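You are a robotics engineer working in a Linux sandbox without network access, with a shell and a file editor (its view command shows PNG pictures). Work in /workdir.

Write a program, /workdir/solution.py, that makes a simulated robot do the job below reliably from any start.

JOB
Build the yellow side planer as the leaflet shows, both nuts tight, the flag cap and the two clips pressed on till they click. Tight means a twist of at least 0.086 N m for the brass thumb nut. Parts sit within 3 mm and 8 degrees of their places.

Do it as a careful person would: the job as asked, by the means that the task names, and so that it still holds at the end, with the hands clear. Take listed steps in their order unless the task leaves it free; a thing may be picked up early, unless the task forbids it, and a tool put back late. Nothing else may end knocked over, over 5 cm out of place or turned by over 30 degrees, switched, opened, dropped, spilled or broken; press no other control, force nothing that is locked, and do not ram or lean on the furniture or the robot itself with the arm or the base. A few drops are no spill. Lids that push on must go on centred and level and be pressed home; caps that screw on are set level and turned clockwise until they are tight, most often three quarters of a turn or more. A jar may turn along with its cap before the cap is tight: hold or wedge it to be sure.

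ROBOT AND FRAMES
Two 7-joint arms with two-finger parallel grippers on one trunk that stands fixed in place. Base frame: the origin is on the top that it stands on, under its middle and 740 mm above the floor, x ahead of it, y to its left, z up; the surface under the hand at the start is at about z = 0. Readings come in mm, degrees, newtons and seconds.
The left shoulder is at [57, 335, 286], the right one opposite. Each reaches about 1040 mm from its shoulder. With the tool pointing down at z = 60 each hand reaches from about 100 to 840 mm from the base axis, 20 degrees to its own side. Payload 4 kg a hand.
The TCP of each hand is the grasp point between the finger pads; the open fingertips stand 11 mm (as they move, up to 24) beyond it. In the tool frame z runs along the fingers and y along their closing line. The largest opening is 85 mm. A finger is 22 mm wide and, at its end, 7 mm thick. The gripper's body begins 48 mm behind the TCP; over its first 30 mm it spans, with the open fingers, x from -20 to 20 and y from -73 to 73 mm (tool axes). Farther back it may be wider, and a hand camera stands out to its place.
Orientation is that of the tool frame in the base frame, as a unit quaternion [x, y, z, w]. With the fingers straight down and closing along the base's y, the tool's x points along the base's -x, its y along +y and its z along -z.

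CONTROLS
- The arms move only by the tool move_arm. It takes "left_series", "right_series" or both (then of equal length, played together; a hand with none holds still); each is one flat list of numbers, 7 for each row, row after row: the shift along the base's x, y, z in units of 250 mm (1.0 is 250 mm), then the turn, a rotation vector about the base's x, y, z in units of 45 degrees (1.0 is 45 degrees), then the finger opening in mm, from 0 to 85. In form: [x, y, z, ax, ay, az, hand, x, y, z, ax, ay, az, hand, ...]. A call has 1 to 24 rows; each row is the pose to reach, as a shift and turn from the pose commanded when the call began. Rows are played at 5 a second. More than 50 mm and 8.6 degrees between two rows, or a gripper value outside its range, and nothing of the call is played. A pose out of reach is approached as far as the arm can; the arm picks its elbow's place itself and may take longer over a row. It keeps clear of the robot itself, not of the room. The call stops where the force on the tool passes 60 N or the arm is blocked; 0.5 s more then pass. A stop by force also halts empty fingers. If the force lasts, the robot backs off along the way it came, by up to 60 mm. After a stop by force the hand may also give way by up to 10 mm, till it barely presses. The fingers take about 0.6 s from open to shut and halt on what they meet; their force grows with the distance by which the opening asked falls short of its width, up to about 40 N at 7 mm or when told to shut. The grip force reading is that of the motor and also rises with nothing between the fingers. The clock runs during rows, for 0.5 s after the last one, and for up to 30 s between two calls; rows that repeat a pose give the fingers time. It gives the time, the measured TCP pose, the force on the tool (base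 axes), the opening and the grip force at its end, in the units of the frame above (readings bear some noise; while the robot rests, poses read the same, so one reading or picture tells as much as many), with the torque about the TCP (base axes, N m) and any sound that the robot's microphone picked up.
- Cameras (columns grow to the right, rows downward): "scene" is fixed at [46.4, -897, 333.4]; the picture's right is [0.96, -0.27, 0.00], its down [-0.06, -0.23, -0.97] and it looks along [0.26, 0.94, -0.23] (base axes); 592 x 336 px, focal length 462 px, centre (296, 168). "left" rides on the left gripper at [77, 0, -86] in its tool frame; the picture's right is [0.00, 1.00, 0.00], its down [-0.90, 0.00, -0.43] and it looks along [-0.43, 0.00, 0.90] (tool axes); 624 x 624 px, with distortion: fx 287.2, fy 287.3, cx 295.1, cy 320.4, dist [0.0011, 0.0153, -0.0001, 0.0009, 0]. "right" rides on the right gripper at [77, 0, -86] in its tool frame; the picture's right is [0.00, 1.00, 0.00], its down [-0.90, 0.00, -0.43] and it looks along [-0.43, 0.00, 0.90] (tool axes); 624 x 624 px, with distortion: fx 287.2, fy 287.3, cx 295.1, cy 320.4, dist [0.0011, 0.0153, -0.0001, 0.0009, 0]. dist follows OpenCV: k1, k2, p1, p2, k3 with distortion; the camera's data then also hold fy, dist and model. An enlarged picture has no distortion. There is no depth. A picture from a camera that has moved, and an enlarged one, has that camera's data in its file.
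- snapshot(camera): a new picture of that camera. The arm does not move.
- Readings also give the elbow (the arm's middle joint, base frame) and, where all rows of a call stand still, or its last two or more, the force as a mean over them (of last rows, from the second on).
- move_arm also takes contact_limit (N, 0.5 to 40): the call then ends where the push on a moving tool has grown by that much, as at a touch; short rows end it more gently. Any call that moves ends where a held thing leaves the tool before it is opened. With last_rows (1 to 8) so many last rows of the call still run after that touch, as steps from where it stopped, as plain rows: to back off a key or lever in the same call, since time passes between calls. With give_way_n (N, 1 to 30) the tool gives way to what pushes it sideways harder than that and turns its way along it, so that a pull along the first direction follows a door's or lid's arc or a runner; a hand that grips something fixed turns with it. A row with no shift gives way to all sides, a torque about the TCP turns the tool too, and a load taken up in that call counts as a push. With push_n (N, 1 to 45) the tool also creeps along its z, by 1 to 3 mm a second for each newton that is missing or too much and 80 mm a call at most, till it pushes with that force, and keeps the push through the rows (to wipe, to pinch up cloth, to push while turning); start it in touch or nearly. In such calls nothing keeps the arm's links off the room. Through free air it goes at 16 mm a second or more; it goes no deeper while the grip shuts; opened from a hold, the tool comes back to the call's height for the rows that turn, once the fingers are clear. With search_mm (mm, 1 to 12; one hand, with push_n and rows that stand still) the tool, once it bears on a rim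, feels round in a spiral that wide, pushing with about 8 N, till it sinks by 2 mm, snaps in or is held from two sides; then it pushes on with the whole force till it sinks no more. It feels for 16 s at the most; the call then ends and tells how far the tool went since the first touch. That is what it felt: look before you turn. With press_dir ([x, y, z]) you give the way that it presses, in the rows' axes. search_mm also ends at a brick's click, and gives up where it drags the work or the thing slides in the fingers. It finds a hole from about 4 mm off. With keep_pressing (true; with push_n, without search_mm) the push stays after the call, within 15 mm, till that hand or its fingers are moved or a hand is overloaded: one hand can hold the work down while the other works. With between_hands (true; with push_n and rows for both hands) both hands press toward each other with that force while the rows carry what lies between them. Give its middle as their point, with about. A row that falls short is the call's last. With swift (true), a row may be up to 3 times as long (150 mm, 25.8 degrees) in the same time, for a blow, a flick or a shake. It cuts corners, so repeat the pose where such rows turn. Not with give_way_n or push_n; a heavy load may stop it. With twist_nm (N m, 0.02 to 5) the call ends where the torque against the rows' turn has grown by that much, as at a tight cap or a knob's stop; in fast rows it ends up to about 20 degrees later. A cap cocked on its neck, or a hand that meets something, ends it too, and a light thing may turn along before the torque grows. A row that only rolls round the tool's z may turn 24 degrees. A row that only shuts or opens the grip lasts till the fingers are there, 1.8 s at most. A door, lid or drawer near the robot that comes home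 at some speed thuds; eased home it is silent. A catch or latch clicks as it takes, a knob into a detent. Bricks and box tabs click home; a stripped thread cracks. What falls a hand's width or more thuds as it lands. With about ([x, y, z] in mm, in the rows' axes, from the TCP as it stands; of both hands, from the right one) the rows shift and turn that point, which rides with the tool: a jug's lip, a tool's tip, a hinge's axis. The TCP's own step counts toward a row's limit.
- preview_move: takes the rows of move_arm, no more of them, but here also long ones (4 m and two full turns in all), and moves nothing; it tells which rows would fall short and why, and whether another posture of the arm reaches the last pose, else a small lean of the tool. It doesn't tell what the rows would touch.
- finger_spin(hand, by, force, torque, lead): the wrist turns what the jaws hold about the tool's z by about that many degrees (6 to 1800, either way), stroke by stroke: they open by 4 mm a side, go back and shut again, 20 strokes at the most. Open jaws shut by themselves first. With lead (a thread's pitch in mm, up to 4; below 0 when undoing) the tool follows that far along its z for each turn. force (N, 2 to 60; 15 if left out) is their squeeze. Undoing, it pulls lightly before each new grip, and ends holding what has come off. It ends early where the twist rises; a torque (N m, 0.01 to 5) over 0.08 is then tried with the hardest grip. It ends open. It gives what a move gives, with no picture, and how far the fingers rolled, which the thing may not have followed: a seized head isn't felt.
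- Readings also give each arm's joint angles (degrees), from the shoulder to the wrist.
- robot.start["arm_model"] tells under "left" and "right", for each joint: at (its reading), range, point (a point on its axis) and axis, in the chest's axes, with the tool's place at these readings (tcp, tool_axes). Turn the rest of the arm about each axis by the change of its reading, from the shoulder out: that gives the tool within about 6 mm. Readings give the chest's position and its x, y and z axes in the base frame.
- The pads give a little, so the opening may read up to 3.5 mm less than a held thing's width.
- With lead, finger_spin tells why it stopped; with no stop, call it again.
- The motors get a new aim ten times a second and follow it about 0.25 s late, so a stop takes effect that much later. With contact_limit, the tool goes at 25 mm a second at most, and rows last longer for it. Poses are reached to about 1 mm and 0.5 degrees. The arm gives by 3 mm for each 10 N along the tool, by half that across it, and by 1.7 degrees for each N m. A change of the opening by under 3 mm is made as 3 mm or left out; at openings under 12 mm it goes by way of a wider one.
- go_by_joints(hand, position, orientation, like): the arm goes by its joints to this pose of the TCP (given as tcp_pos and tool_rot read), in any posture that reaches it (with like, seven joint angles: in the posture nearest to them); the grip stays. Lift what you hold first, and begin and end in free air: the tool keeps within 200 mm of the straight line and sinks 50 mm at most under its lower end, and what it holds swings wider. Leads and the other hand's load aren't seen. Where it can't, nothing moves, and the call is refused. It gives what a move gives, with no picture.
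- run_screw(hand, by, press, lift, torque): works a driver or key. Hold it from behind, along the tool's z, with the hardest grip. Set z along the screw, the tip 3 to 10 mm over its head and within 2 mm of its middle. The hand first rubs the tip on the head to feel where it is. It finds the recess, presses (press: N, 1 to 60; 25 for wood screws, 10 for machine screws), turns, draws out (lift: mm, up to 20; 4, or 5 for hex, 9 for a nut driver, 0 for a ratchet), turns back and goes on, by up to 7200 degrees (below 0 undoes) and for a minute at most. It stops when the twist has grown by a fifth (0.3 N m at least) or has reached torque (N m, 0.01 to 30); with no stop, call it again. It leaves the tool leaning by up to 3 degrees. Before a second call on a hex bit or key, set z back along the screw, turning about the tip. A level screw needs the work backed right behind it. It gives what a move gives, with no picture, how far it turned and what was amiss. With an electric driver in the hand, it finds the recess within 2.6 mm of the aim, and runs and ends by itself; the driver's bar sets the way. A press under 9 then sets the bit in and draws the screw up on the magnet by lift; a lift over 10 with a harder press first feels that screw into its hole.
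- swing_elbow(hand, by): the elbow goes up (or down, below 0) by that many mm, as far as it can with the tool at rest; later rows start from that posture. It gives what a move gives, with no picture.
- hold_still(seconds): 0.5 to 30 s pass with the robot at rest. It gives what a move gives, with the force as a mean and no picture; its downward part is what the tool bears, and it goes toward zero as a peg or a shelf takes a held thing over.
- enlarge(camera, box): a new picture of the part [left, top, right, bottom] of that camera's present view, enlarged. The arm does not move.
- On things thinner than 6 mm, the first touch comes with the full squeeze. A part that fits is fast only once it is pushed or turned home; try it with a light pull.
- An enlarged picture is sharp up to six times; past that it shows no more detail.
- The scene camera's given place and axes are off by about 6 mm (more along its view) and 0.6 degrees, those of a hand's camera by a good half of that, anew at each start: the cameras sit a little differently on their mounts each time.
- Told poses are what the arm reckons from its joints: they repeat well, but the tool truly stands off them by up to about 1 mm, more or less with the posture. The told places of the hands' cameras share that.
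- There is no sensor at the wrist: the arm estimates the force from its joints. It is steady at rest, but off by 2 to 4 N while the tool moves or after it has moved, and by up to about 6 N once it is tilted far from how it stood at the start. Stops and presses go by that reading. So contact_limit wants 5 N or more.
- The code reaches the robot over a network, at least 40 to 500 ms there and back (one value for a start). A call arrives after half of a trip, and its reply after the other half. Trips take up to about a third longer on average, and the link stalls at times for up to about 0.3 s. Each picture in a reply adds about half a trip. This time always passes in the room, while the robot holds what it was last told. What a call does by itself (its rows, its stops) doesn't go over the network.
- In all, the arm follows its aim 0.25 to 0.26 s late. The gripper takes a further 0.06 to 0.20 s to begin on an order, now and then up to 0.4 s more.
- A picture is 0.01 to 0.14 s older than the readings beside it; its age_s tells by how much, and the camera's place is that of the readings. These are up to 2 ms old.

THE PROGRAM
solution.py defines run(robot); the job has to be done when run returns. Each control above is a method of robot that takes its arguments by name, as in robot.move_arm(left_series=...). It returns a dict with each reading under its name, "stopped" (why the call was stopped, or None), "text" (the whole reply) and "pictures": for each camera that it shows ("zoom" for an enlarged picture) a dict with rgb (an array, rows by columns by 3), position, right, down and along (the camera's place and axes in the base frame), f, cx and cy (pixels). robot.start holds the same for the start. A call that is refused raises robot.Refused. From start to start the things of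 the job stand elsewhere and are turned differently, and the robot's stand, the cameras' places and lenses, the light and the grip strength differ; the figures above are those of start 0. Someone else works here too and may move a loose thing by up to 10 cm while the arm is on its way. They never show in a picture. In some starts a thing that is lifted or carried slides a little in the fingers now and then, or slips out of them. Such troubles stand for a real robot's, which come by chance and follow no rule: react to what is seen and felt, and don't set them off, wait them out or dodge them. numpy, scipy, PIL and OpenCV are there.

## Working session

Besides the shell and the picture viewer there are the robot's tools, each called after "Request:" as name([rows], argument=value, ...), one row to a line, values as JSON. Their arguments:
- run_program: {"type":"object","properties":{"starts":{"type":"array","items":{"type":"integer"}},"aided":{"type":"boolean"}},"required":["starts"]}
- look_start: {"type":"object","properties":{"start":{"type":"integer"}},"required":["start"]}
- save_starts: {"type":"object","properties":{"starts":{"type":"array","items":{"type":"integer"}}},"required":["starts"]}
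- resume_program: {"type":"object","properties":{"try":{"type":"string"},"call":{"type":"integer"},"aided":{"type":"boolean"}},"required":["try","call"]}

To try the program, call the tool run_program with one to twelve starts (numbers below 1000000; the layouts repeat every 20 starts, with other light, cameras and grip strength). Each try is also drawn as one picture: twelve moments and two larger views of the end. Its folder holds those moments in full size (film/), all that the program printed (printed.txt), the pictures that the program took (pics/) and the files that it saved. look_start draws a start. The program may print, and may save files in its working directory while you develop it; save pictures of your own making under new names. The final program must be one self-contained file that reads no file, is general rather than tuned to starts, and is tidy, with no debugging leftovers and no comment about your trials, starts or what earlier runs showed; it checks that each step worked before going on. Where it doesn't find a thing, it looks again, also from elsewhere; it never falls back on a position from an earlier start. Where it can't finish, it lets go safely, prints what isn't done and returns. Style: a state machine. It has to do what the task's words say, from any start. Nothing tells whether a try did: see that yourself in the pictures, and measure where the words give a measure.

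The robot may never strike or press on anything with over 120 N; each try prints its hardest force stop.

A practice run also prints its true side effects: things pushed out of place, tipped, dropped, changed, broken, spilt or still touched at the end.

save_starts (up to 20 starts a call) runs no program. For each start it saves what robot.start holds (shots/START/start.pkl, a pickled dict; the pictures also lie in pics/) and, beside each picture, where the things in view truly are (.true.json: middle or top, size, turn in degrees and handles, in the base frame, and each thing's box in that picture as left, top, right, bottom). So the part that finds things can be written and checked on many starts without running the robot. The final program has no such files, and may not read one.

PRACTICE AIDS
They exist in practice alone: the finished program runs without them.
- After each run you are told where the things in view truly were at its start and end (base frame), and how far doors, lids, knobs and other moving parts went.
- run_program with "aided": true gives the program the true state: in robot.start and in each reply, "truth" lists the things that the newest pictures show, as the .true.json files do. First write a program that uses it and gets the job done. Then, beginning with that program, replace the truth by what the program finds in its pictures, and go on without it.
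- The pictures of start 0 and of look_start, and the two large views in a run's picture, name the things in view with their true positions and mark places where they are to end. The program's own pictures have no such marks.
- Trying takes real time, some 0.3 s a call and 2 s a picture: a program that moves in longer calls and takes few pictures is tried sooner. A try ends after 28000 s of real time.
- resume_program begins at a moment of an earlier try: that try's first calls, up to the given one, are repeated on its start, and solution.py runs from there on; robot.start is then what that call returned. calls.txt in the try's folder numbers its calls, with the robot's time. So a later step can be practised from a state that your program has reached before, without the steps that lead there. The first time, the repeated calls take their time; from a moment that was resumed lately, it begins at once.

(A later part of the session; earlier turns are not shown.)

```bash
cd /workdir && cat src/j_job.py
```

```text
# ---------------------------------------------------------------- the job, as a state machine

class State(enum.Enum):
    FIND_HULL = enum.auto()
    CALIBRATE = enum.auto()
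    SURVEY = enum.auto()
    CHOOSE = enum.auto()
    APPROACH = enum.auto()
    GRASP = enum.auto()
    CARRY = enum.auto()
    SET_ASIDE = enum.auto()
    INSERT = enum.auto()
    SCREW = enum.auto()
    PRESS = enum.auto()
    PUSH = enum.auto()
    RELEASE = enum.auto()
    INSPECT = enum.auto()
    RECOVER = enum.auto()
    FINISH = enum.auto()
    END = enum.auto()


MISREADINGS = ValueError, cv2.error, QhullError        # what a picture that shows nothing usable can lead to
PATIENCE = 15               # setbacks that one step may have
INSPECTIONS = 3             # at most, before the cover and at the end
TOUCH, PULL, FIRM, HARDEST_PRESS = 8.0, 12.0, 18.0, 52.0        # N
TIGHT = 0.18                # N m
THREAD_PITCH = 0.8
NUT_GRIP = 16.0, 24.0       # the openings with which a nut is held and let go
LOOK_FROM = 55.0            # how far above a grip the hand stops for a close look
NEXT = {"set": State.RELEASE, "screw": State.SCREW, "press": State.PRESS}
RETRIES = [(0, 0), (0, 0), (1.2, 0), (-1.2, 0), (0, 1.2), (0, -1.2), (2.4, 0), (-2.4, 0)]


class Job:
    """Each state is the method of its name, and returns the next state."""

    def __init__(self, robot):
        self.link = Link(robot)
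        self.arms = [Arm(self.link, name) for name in ("left", "right")]
        self.world = World()
        self.planners = [Planner(self.world, self.arms, slack) for slack in (0, 1, 1.7)]
        self.planner, self.router = self.planners[:2]       # one plans a pick, and a slacker one what follows it
        self.crew = Crew(self.planner, self.planners[-1])
        self.eyes = Eyes(self.crew)
        self.calibrated = False
        self.plan = None
        self.held = None            # the held part's pose in the tool's frame
        self.seat = None            # where it is going, as the working arm tells it
        self.barred = []
        self.inspections = collections.Counter()
        self.setbacks = collections.Counter()

    def run(self, state=State.FIND_HULL):
        while state is not State.END:
            try:
                state = getattr(self, state.name.lower())()
            except (Setback, *MISREADINGS) as setback:
                print(f"{state.name}: {setback}")
                state = State.RECOVER if self.patient() else State.FINISH

    def patient(self):
        """Counts a setback against the present step, and tells whether to go on with it."""
        step = next(iter(self.world.todo), None)
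        self.setbacks[step] += 1
        return self.setbacks[step] <= PATIENCE

    def find_hull(self):
        self.world.set_board(levelled(self.eyes.find_hull()))
        return State.CALIBRATE

    def calibrate(self):
        hulls = [self.eyes.calibrate(arm) for arm in self.arms]
        self.world.set_board(on_board(hulls[1]))
        for arm, hull in zip(self.arms, hulls):
            arm.offset = self.world.board[:3, 3] - hull[:3, 3]
            arm.aim = shift(*arm.offset) @ arm.aim
        self.calibrated = True
        return State.SURVEY

    def survey(self):
        self.eyes.survey()
        return State.CHOOSE

    def choose(self):
        world = self.world
        for step, thing in itertools.product(world.todo, list(world.loose)):
            if step.kind is world.todo[0].kind and step.way == "set" and thing in world.loose and world.is_on(step, thing):
                world.loose.remove(thing)
                world.build_in(step, world.seat(step, thing.pose))
        step = next(iter(world.todo), None)
        if (step is None or step.kind is COVER) and self.inspections[step] < INSPECTIONS:
            return State.INSPECT
        if step is None:
            return State.FINISH
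        things = [thing for thing in world.loose if thing.kind is step.kind]
        if not things:
            world.loose = []
            raise Setback(f"no {step.kind.name} is to be seen")
        for planner, router in zip(self.planners, self.planners[1:]):
            plan = planner.choose(things, step, self.barred)
            if plan:
                self.plan, self.planner, self.router = plan, planner, router
                return State.APPROACH
        self.barred = []
        self.eyes.doubts += things
        raise Setback(f"the {step.kind.name} lies where no hand can take it")

    def approach(self):
        plan, world = self.plan, self.world
        arm, thing = plan.arm, plan.thing
        pick = thing.pose @ plan.grip.taking
        self.barred.append((arm, pick))
        if np.linalg.norm(step_between(arm.aim, raised(pick, LOOK_FROM))) > 25:
            self.crew.travel(arm, pick, plan.joints)
        arm.opening = plan.opening
        arm.move(raised(pick, LOOK_FROM), raised(pick, LOOK_FROM))
        seen = self.eyes.confirm(arm, thing)
        if seen is None:
            self.eyes.doubts.append(thing)
            raise Setback(f"the {thing.kind.name} is not where it was seen")
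        self.barred.pop()
        plan.thing = world.loose[world.loose.index(thing)] = seen
        change = np.linalg.norm(step_between(pick, plan.thing.pose @ plan.grip.taking))
        if change < 9 and self.planner.pick_cost(plan.thing, plan.grip)[0] < np.inf:
            return State.GRASP
        return State.CHOOSE if self.patient() else State.FINISH

    def grasp(self):
        plan, world = self.plan, self.world
        arm, thing, grip = plan.arm, plan.thing, plan.grip
        pick = thing.pose @ grip.taking
        self.barred.append((arm, pick))
        arm.opening = opening = self.planner.pick_cost(thing, grip)[1]
        arm.move(raised(pick, LOOK_FROM - 10))
        if arm.feel(pick, TOUCH + 2, step=5) and arm.tool[2, 3] > pick[2, 3] + 2:
            raise Setback(f"the fingers met something on their way down to the {thing.kind.name}")
        miss = (inv(arm.tool) @ pick)[:3, 3] * (1, 0, 1)
        arm.set_opening(grip.width - thing.kind.squeeze)
        if not self.holding():
            arm.set_opening(opening)
            self.eyes.doubts.append(thing)
            raise Setback(f"the fingers did not shut on the {thing.kind.name}")
        world.loose.remove(thing)
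        self.link.snapped = False
        self.held = shift(*miss) @ inv(grip.tool)
        if plan.goal.step and world.is_on(plan.goal.step, thing):
            self.seat = shift(*thing.pose[:2, 3] - plan.goal.pose[:2, 3]) @ plan.goal.pose
            return NEXT[plan.goal.step.way]
        arm.move(raised(arm.aim, LIFT), step=8)
        return State.CARRY

    def holding(self):
        arm, width = self.plan.arm, self.plan.grip.width
        return 0.72 * width < arm.width < width + 4 and arm.reading("finger_force") > 0.9

    def look_in_hand(self):
        """Measures the held part's pose; returns the grip as it really is."""
        plan = self.plan
        if not self.holding():
            raise Setback(f"the {plan.thing.kind.name} has slipped out of the fingers")
        fit = self.eyes.in_hand(plan.arm, plan.thing.kind, self.held)
        if fit.support > 0.5:
            self.held = fit.pose
        return Grip(inv(self.held), inv(self.held), plan.grip.width)

    def carry(self):
        plan = self.plan
        arm, grip = plan.arm, self.look_in_hand()
        for goal in self.router.goals_for(plan, grip):
            way = self.router.carriage(arm, arm.joints, arm.aim, plan.thing, grip, goal)
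            if way:
                plan.goal = goal
                arm.follow(way)
                return State.INSERT if goal.step else State.SET_ASIDE
        self.put_down()
        raise Setback(f"the {plan.thing.kind.name} can be set nowhere as it is held")

    def put_down(self):
        """Lowers what is held onto whatever is under it, and lets go."""
        arm = self.plan.arm
        lowest = self.plan.thing.kind.shape.lowest(arm.tool @ self.held)
        arm.feel(raised(arm.aim, -max(1.0, lowest)), TOUCH - 2, step=5)
        self.let_go()

    def let_go(self):
        arm = self.plan.arm
        arm.set_opening(self.plan.grip.width + 8)
        self.held = None
        arm.move(raised(arm.aim, LOOK_FROM - 10), step=15)

    def set_aside(self):
        plan = self.plan
        grip = self.look_in_hand()
        place, early = plan.goal.pose @ grip.tool, self.router.place_cost(plan.thing, grip, plan.goal)[1]
        plan.arm.move(raised(place, early + 6), step=8)
        plan.arm.feel(raised(place, early or -plan.thing.kind.overshoot), TOUCH - 2)
        self.let_go()
        self.world.loose.append(Thing(plan.thing.kind, plan.goal.landing))
        return State.CHOOSE if self.patient() else State.FINISH

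    def insert(self):
        plan, world = self.plan, self.world
        arm, kind, step = plan.arm, plan.thing.kind, plan.goal.step
        for offset in RETRIES:
            self.link.snapped = False
            hull = self.look_at_base()
            grip = self.look_in_hand()
            plan.goal.pose = world.seat(step, plan.goal.pose)
            self.seat = hull @ inv(world.hull.pose) @ plan.goal.pose
            cost, early = self.router.place_cost(plan.thing, grip, plan.goal)
            if cost == np.inf:
                break
            place = self.seat @ grip.tool
            across = place[:3, 1] * (1, 1, 0)
            place = shift(*offset[0] * np.cross(across, EZ) + offset[1] * across) @ place
            arm.move(raised(place, kind.engages + HOVER), raised(place, kind.engages + 4), step=8)
            if self.lower(raised(place, early or -kind.overshoot), early):
                return NEXT[step.way]
            arm.move(raised(arm.aim, place[2, 3] - arm.aim[2, 3] + kind.engages + HOVER), step=8)
        print(f"INSERT: the {kind.name} did not go on; it is taken anew")
        plan.goal = Goal(plan.thing.pose)
        return State.CARRY if self.patient() else State.FINISH

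    def lower(self, goal, early):
        """Lowers the held part gently, then firmly, then feeling round. Tells whether it has found its seat."""
        arm, kind, step = self.plan.arm, self.plan.thing.kind, self.plan.goal.step
        centred = np.hypot(*apply(inv(self.held), (0, 0, fingertip(arm.width) - 5))[:2]) < 12
        enough = max(step.leeway, kind.drops + 1.2)
        arm.feel(goal, TOUCH)
        height = self.height()
        for _ in range(3):
            if not centred and step.leeway + early < height < kind.engages - 4:
                arm.stir(FIRM)
                arm.feel(goal, 0.6 * FIRM)
                height = self.height()
        if height > step.leeway + early and centred and not kind.gentle:
            arm.feel(goal, FIRM)
            height = self.height()
        if height > enough and centred and not kind.gentle:
            arm.search()
            height = self.height()
        return height <= enough

    def height(self):
        """How far above its seat the held part is seen; infinite if it is askew."""
        self.look_in_hand()
        T = self.plan.arm.tool @ self.held
        return self.plan.thing.kind.height(T, self.seat) if np.linalg.norm(step_between(self.seat, T)[3:]) < 6 else np.inf

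    def look_at_base(self):
        """The hull's pose as the working arm tells it. A held cover hides the hull, and is taken aside for that."""
        arm, kind = self.plan.arm, self.plan.thing.kind
        hover = arm.aim
        if kind is COVER:
            arm.move(raised(hover, 30), shift(90, 0, 30) @ hover)
        hull = self.eyes.base(arm, [(kind.shape, arm.tool @ self.held)])
        if kind is COVER:
            arm.move(raised(hover, 30), hover)
        return hull

    def screw(self):
        arm = self.plan.arm
        shut, wide = NUT_GRIP
        nut = (arm.tool @ self.held)[:3, 3]
        left = nut[2] - self.seat[2, 3]
        lowest = pose(swing(arm.aim[:3, 2], -EZ) @ arm.aim[:3, :3], nut + EZ * (1.8 + fingertip(shut) - left))

        def at(roll, strokes):
            return raised(lowest, max(0.0, left - THREAD_PITCH * strokes / 5)) @ turn(EZ, roll)

        arm.play([shift(*nut) @ turn(-EZ, roll) @ shift(*-nut) @ arm.aim for roll in np.linspace(0, STROKE, 5)[1:]], [shut] * 4)
        arm.set_opening(wide)
        self.held = None
        arm.move(at(STROKE, 0))
        rolls = np.array([1, -1, -3, -3, -1, 1, 3, 3]) * STROKE / 3
        openings = [wide] * 3 + [shut] * 4 + [wide]
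        loose, done = min(30.0, left / THREAD_PITCH * 180 / STROKE - 8), 0     # strokes: while the nut is sure to run free, and made
        while done + 3 <= loose and not arm.play([at(roll, done + k) for k in range(3) for roll in rolls], openings * 3)["stopped"]:
            done += 3
        tight = 0
        for k in range(done, 70):
            arm.opening = wide
            arm.move(at(-STROKE, k))
            reply = self.link.call("finger_spin", hand=arm.name, by=2 * STROKE, force=15, torque=TIGHT, lead=THREAD_PITCH)
            arm.aim, arm.opening = arm.tool, arm.width
            if "nothing" in str(reply["stopped"]):
                break
            if "twist" in str(reply["stopped"]):
                tight += 2
            else:       # a second stroke means that the twist rose, and that the hardest grip slid on the nut
                tight = tight + 1 if float(reply.get("strokes", 1)) > 1 else 0
            if tight >= 4:
                return State.RELEASE
        raise Setback("the nut did not get tight")

    def press(self):
        """Presses the held part home. Where it slides in the fingers before it clicks, it is left on its peg."""
        arm = self.plan.arm
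        left = (arm.tool @ self.held)[2, 3] - self.seat[2, 3]
        if self.bear_down(max(left, 1.2) + 1.5):
            return State.RELEASE
        on_peg = arm.aim
        if arm.feel(raised(on_peg, 7.5), PULL):        # it is fast, though nothing was heard
            return State.RELEASE
        arm.feel(on_peg, TOUCH)
        return State.PUSH

    def push(self):
        """Presses the part home from above, with the shut fingers."""
        arm, step = self.plan.arm, self.plan.goal.step
        self.let_go()
        tool, joints = self.planner.pushing(arm, step.kind, self.seat)
        self.crew.travel(arm, tool, joints)
        arm.opening = 0.0
        arm.move(raised(tool, LOOK_FROM), raised(tool, LOOK_FROM))
        self.find_seat()
        tool = shift(*self.seat[:2, 3] - tool[:2, 3]) @ tool
        arm.move(raised(tool, 12), step=15)
        if not arm.feel(raised(tool, -6), TOUCH) or not self.bear_down(step.leeway):
            arm.move(raised(arm.aim, LOOK_FROM), step=15)
            raise Setback(f"the {step.kind.name} did not click")
        arm.move(raised(arm.aim, 4))
        return State.RELEASE

    def bear_down(self, depth):
        """Presses ever harder, till the part clicks or the hand has sunk by the depth, and eases off. Tells whether it clicked."""
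        arm = self.plan.arm
        start, resting = arm.aim, arm.reading("ft_force")[2]
        for by in np.arange(2.5, 36, 2.5):
            if self.link.snapped or start[2, 3] - arm.tool[2, 3] > depth or arm.reading("ft_force")[2] - resting > HARDEST_PRESS:
                break
            if arm.play([raised(start, 1.2 - by)] + [raised(start, -by)] * 2)["stopped"]:
                break
        arm.play(line(arm.aim, raised(start, arm.tool[2, 3] - start[2, 3] - 1), 5, 5))
        return self.link.snapped

    def find_seat(self):
        """Measures anew where the seat is, with the part on it."""
        step = self.plan.goal.step
        hull = self.eyes.base(self.plan.arm, [(step.kind.shape, self.seat)])
        self.seat = hull @ inv(self.world.hull.pose) @ self.world.seat(step, self.seat)

    def release(self):
        plan, world = self.plan, self.world
        arm, step = plan.arm, plan.goal.step
        self.let_go()
        if step.way != "set":
            self.find_seat()
        seen = self.eyes.near_seat(arm, step.kind, self.seat)
        if seen is None:
            raise Setback(f"the {step.kind.name} is not on its seat")
        if not is_home(seen, self.seat):
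            print(f"RELEASE: the {step.kind.name} is caught above its seat; it is taken anew")
            world.loose.append(seen)
            return State.CHOOSE if self.patient() else State.FINISH
        world.build_in(step, world.seat(step, self.seat))
        self.barred = []
        return State.CHOOSE

    def inspect(self):
        """Looks over what the cover is about to hide or, at the end, over the parts on top."""
        world, arm = self.world, self.plan.arm
        stage = next(iter(world.todo), None)
        self.inspections[stage] += 1
        if not self.crew.hover(arm, looking_down(*world.hull.pose[:2, 3], 190)):
            raise Setback(f"the {arm.name} arm does not reach over the hull")
        hull = self.eyes.base(arm)
        amiss = [step for step, seat in world.seats.items() if (stage or step.way == "press")
                 and not is_home(self.eyes.near_seat(arm, step.kind, hull @ seat, world.built[step]), hull @ seat)]
        for step in amiss:
            world.take_out(step)
        if amiss:
            raise Setback("no longer on its seat: " + ", ".join(step.kind.name for step in amiss))
        self.inspections[stage] = INSPECTIONS
        return State.CHOOSE

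    def recover(self):
        for arm in self.arms:
            arm.aim = arm.tool
        if self.held is not None and self.holding():
            self.plan.arm.move(raised(self.plan.arm.aim, LIFT), step=8)
            return State.CARRY
        self.unhand()
        return State.SURVEY if self.calibrated else State.FIND_HULL

    def unhand(self):
        """Opens fingers that are shut on nothing, or on something that they do not carry."""
        self.held = None
        if self.plan and self.plan.arm.opening < self.plan.grip.width:
            self.plan.arm.set_opening(max(self.plan.arm.width, self.plan.grip.width) + 8)

    def finish(self):
        with contextlib.suppress(Setback):
            if self.held is not None and self.holding():
                self.put_down()
        with contextlib.suppress(Setback):
            self.unhand()
        for arm in self.arms:
            with contextlib.suppress(Setback):
                self.crew.park(arm)
        todo = [step.kind.name for step in self.world.todo]
        print("Not done: " + ", ".join(todo) if todo else "The planer is built.")
        return State.END


def run(robot):
    Job(robot).run()
```

```bash
cd /workdir && cat dev/build.py && python3 dev/build.py debug dbg2 && python3 -c "
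import solution
print('ok', solution.PATIENCE)
" && cat dev/dbg2.py && cat dev/debug.py && df -h /workdir | tail -1
```

```text
import sys,glob
s=''.join(open(f).read() for f in sorted(glob.glob('/workdir/src/*.py')))
for f in sys.argv[1:]: s+='\n'+open(f'/workdir/dev/{f}.py').read()
open('/workdir/solution.py','w').write(s); compile(s,'s','exec'); print(s.count('\n'),'lines')
2623 lines
ok 10

# ======== dev only: tracing of the job
def _wrap(cls, name, fn):
    orig = getattr(cls, name)
    def w(self, *a, **k):
        t0 = time.process_time(); r = orig(self, *a, **k); fn(self, r, time.process_time() - t0, *a, **k); return r
    setattr(cls, name, w)
_views = []
_look3 = Arm.look
def _look4(self, *a, **k):
    v = _look3(self, *a, **k); _views[:] = [v]; return v
Arm.look = _look4
def _td(t): return f"{t.kind.name[:10]}{t.middle} up{t.pose[2,:3]}"
def _sd(s): return f"{_td(s.thing)} s{s.support:.2f} f{s.fill:.2f} v{s.seen:.2f} w{s.worth:.2f}{'' if s.sure else ' UNSURE'}"
def _ov(items, name):
    try: overlay(_views[0], items, name)
    except Exception as e: print('overlay', e)
def _identify(self, r, dt, arm, outline, *a, **k):
    print(f"   id#{DBG['n']} {_sd(r)} {dt:.1f}s"); _ov([(r.thing.kind.shape, r.thing.pose)], 'id')
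_wrap(Eyes, 'identify', _identify)
_recs = []
_wrap(Patch, 'recognise', lambda self, r, *a, **k: _recs.append(r))
def _pair(self, r, dt, guesses): print(f"   single {_sd(_recs[-1])} -> pair {dt:.1f}s"); _recs.append(r)
_wrap(Pair, 'recognise', _pair)
def _confirm(self, r, dt, arm, thing):
    r = _recs[-1]
    print(f"   confirm#{DBG['n']} {_sd(r)} d{step_between(thing.pose, r.thing.pose)}"); _ov([(r.thing.kind.shape, r.thing.pose)], 'pre')
_wrap(Eyes, 'confirm', _confirm)
def _inhand(self, r, dt, arm, kind, held):
    print(f"   inhand#{DBG['n']} d{step_between(held, r.pose)} s{r.support:.2f} n{r.count} w{arm.width} {dt:.1f}s"); _ov([(_fits[-1][0], _views[0].tool @ r.pose)], 'hand')
_wrap(Eyes, 'in_hand', _inhand)
_fit = fit_shape; _fits = []
def fit_shape(shape, expected, view, *a, **k):
    r = _fit(shape, expected, view, *a, **k); _fits.append((shape, expected, r)); del _fits[:-40]; return r
def _base(self, r, dt, *a, **k):
    L = [x for x in _fits if x[0] in IN_JIG.values()]; sh, e, f0 = L[0]; f = max((x[2] for x in L), key=lambda f: f.support + .02 * (f is f0)); _fits.clear()
    print(f"   base#{DBG['n']} d{step_between(e, f.pose)} s{f.support:.2f}/{f0.support:.2f} n{f.count}"); _ov([(sh, f.pose)], 'base')
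_wrap(Eyes, 'locate', _base)
def _atseat(self, r, dt, arm, kind, seat, *a, **k):
    ok = is_home(r, seat); f0 = next(x[2] for x in _fits[::-1] if x[1] is seat); r = next((x[2] for x in _fits if r and x[2].pose is r.pose), f0)
    print(f"   seat#{DBG['n']} {'' if ok else 'BAD '}{kind.name[:10]} d{step_between(seat, r.pose)} s{r.support:.2f}/{f0.support:.2f} n{r.count}"); _ov([(kind.shape, r.pose)], 'seat')
_wrap(Eyes, 'near_seat', _atseat)
_wrap(Eyes, 'calibrate', lambda self, r, dt, arm: print('   cal', arm.name, step_between(arm.NOMINAL_MOUNT, arm.mount), r[:3, 3], f'yaw {yaw_of(r):.2f} s{_fits[-2][2].support:.2f} {_fits[-1][2].support:.2f}'))
_wrap(Eyes, 'survey', lambda self, r, dt: print('   surveyed; missing', {k.name: n for k, n in self.unfound().items()}, 'clutter', len(self.world.clutter)))
def _chosen(self, p, dt, things, step, barred):
    if not p: print('== NO PLAN', step.kind.name, f'{dt:.0f}s'); return
    print(f"== {_td(p.thing)} {p.arm.name[0]} c{p.cost:.1f} lean {lean(p.thing.pose @ p.grip.taking):.0f}/{lean(p.goal.pose @ p.grip.tool):.0f} w{p.grip.width:.0f}/{p.opening:.0f} g{p.grip.cost:.1f}",
          '' if p.goal.step else f'VIA {p.goal.pose[:3,3]} up{p.goal.pose[2,:3]}', 'skew' if np.abs(p.grip.tool - p.grip.taking).max() > .01 else '', f'{dt:.0f}s')
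_wrap(Planner, 'choose', _chosen)
_wrap(Job, 'lower', lambda self, r, dt, goal, early: print(f"   lower#{DBG['n']} {'ok' if r else 'MISS'} h{self.plan.thing.kind.height(self.plan.arm.tool @ self.held, self.seat):.1f} e{early:.0f}"))
_wrap(Arm, 'feel', lambda self, r, dt, goal, *a, **k: print(f"   feel#{DBG['n']} {'hit' if r else 'free'} d{step_between(goal, self.tool)} F{self.reading('ft_force')}"))
_KS = PARTS + [HULL]
def _save(job, state):
    w, p = job.world, job.plan
    th = lambda t: (_KS.index(t.kind), t.pose)
    d = dict(state=state, arms=[(a.mount, a.wood, a.offset, a.aim, a.opening) for a in job.arms], board=w.board, hull=w.hull and w.hull.pose,
             seats={STEPS.index(s): T for s, T in w.seats.items()}, loose=[th(t) for t in w.loose], clutter=[p_.corners for p_ in w.clutter],
             held=job.held, seat=job.seat, calibrated=job.calibrated, n=DBG['n'], inspected=[(s and STEPS.index(s), n) for s, n in job.inspections.items()],
             plan=p and (job.arms.index(p.arm), th(p.thing), w.loose.index(p.thing) if p.thing in w.loose else None, (p.grip.tool, p.grip.taking, p.grip.width), (p.goal.pose, p.goal.step and STEPS.index(p.goal.step), p.goal.landing), p.opening, p.joints))
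    pickle.dump(d, open(f"s{DBG['n']:04d}_{state}.pk", 'wb'))
def _load(job, d):
    w = job.world; th = lambda e: Thing(_KS[e[0]], e[1])
    for a, e in zip(job.arms, d['arms']): a.mount, a.wood, a.offset, a.aim, a.opening = e
    w.seats = {STEPS[k]: T for k, T in d['seats'].items()}; w.set_board(d['board']); w.set_hull(d['hull'])
    w.loose = [th(e) for e in d['loose']]; w.clutter = [Pillar(c) for c in d['clutter']]
    job.held, job.seat, job.calibrated = d['held'], d['seat'], d['calibrated']; DBG['n'] = d['n']; job.inspections.update({s if s is None else STEPS[s]: n for s, n in d['inspected']})
    if d['plan']:
        a, t, k, g, go, o, j = d['plan']
        job.plan = Plan(job.arms[a], th(t) if k is None else w.loose[k], Grip(*g), Goal(go[0], None if go[1] is None else STEPS[go[1]], 0, go[2] if len(go) > 2 else None), o, j, 0)
    return State[d['state']]
def _stated(name):
    orig = getattr(Job, name.lower())
    def w(self):
        _save(self, name); print(f"[{name} #{DBG['n']} t{self.link.readings['time']:.0f}]")
        try: return orig(self)
        except MISREADINGS: print(traceback.format_exc()); raise
    setattr(Job, name.lower(), w)
for _s in State:
    if _s is not State.END: _stated(_s.name)
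RESUME = None; PATIENCE = 10
def run(robot):
    import builtins, sys, io
    log = open('log.txt', 'w'); real = sys.stdout; sys.stdout = log
    t0 = time.time()
    try:
        if RESUME:
            s0 = pickle.load(open(RESUME.rsplit('/', 1)[0] + '/start0.pk', 'rb'))
            robot.start.update(s0)
            job = Job(robot); job.run(_load(job, pickle.load(open(RESUME, 'rb'))))
        else:
            pickle.dump({k: robot.start[k] for k in ('arm_model', 'pictures', 'chest position')}, open('start0.pk', 'wb'))
            Job(robot).run()
    except Exception:
        traceback.print_exc(file=log)
    finally:
        sys.stdout = real; log.close()
    import re
    L = open('log.txt').read().split('\n')
    for l in L:
        if re.match(r'[A-Z_]+: |Not done|The planer|\w*Error|== NO', l): print(l[:160])
    print(f"calls {DBG['n']} pics {DBG['pic']} real {time.time() - t0:.0f}s cpu {time.process_time():.0f}s")


# ======== dev only
import pickle, time, traceback
np.set_printoptions(precision=1, suppress=True, linewidth=200)
DBG = dict(n=0, pic=0, fit=0, on=True)
_call = Link.call
STD = ('left_', 'right_', 'chest', 'time', 'left joints', 'right joints')
def _logged(self, control, **kw):
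    DBG['n'] += 1; t0 = time.time()
    r = _call(self, control, **kw)
    h = kw.get('hand') or kw.get('camera') or ('left' if 'left_series' in kw else 'right')
    if control == 'finger_spin' and not DBG.get('k'): DBG['k'] = 1; print('KEYS', [k for k in r if not k.startswith(STD)], repr(r.get('strokes')))
    if 'left_tcp_pos' in r:
        opt = {k: v for k, v in kw.items() if k not in ('left_series', 'right_series', 'hand', 'position', 'orientation', 'like')}
        extra = [l for l in r['text'].split('\n') if l and not l.startswith(STD)]
        rows = len(kw.get(h + '_series', [])) // 7
        print(f"  #{DBG['n']} t{r['time']:.0f} {control[:6]}{rows or ''} {h[0]} {opt or ''} p{np.array(r[h+'_tcp_pos'])} F{np.array(r[h+'_ft_force'])} M{r[h+'_moment']} w{r[h+'_grip_width']} g{r[h+'_finger_force']}",
              (f"dq{np.array(r[h+'_joint angles'])-kw['like']}" if 'like' in kw else ''), ' | '.join(extra))
    return r
Link.call = _logged
_look = Arm.look
def _look2(self, *a, **k):
    v = _look(self, *a, **k); DBG['pic'] += 1; v.tag = DBG['n']
    cv2.imwrite(f'v{v.tag:04d}.png', v.picture['rgb'][..., ::-1])
    pickle.dump(dict(f=v.f, cx=v.centre[0], cy=v.centre[1], camera=v.camera, tool=v.tool, width=self.width, arm=self.name, joints=self.joints, wood=v.wood), open(f'v{v.tag:04d}.pk', 'wb'))
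    return v
Arm.look = _look2
def overlay(view, items, name):
    im = (255 * (view.picture['rgb'][..., ::-1] / 255.) ** .6).astype(np.uint8)
    for sh, T in items:
        P, n, o = edge_points(sh, T, view); u = view.project(apply(T, P))[0]
        for a, oo in zip(u, o): cv2.circle(im, tuple(np.round(a * 8).astype(int)), 8, (0, 0, 255) if oo else (255, 0, 0), -1, cv2.LINE_AA, 3)
    cv2.putText(im, name, (4, 18), 0, .6, (255, 255, 255), 2)
    cv2.imwrite(f'o{view.tag:04d}_{name.split()[0]}.jpg', im)
/dev/vda        252G   11G   71G  14% /
```

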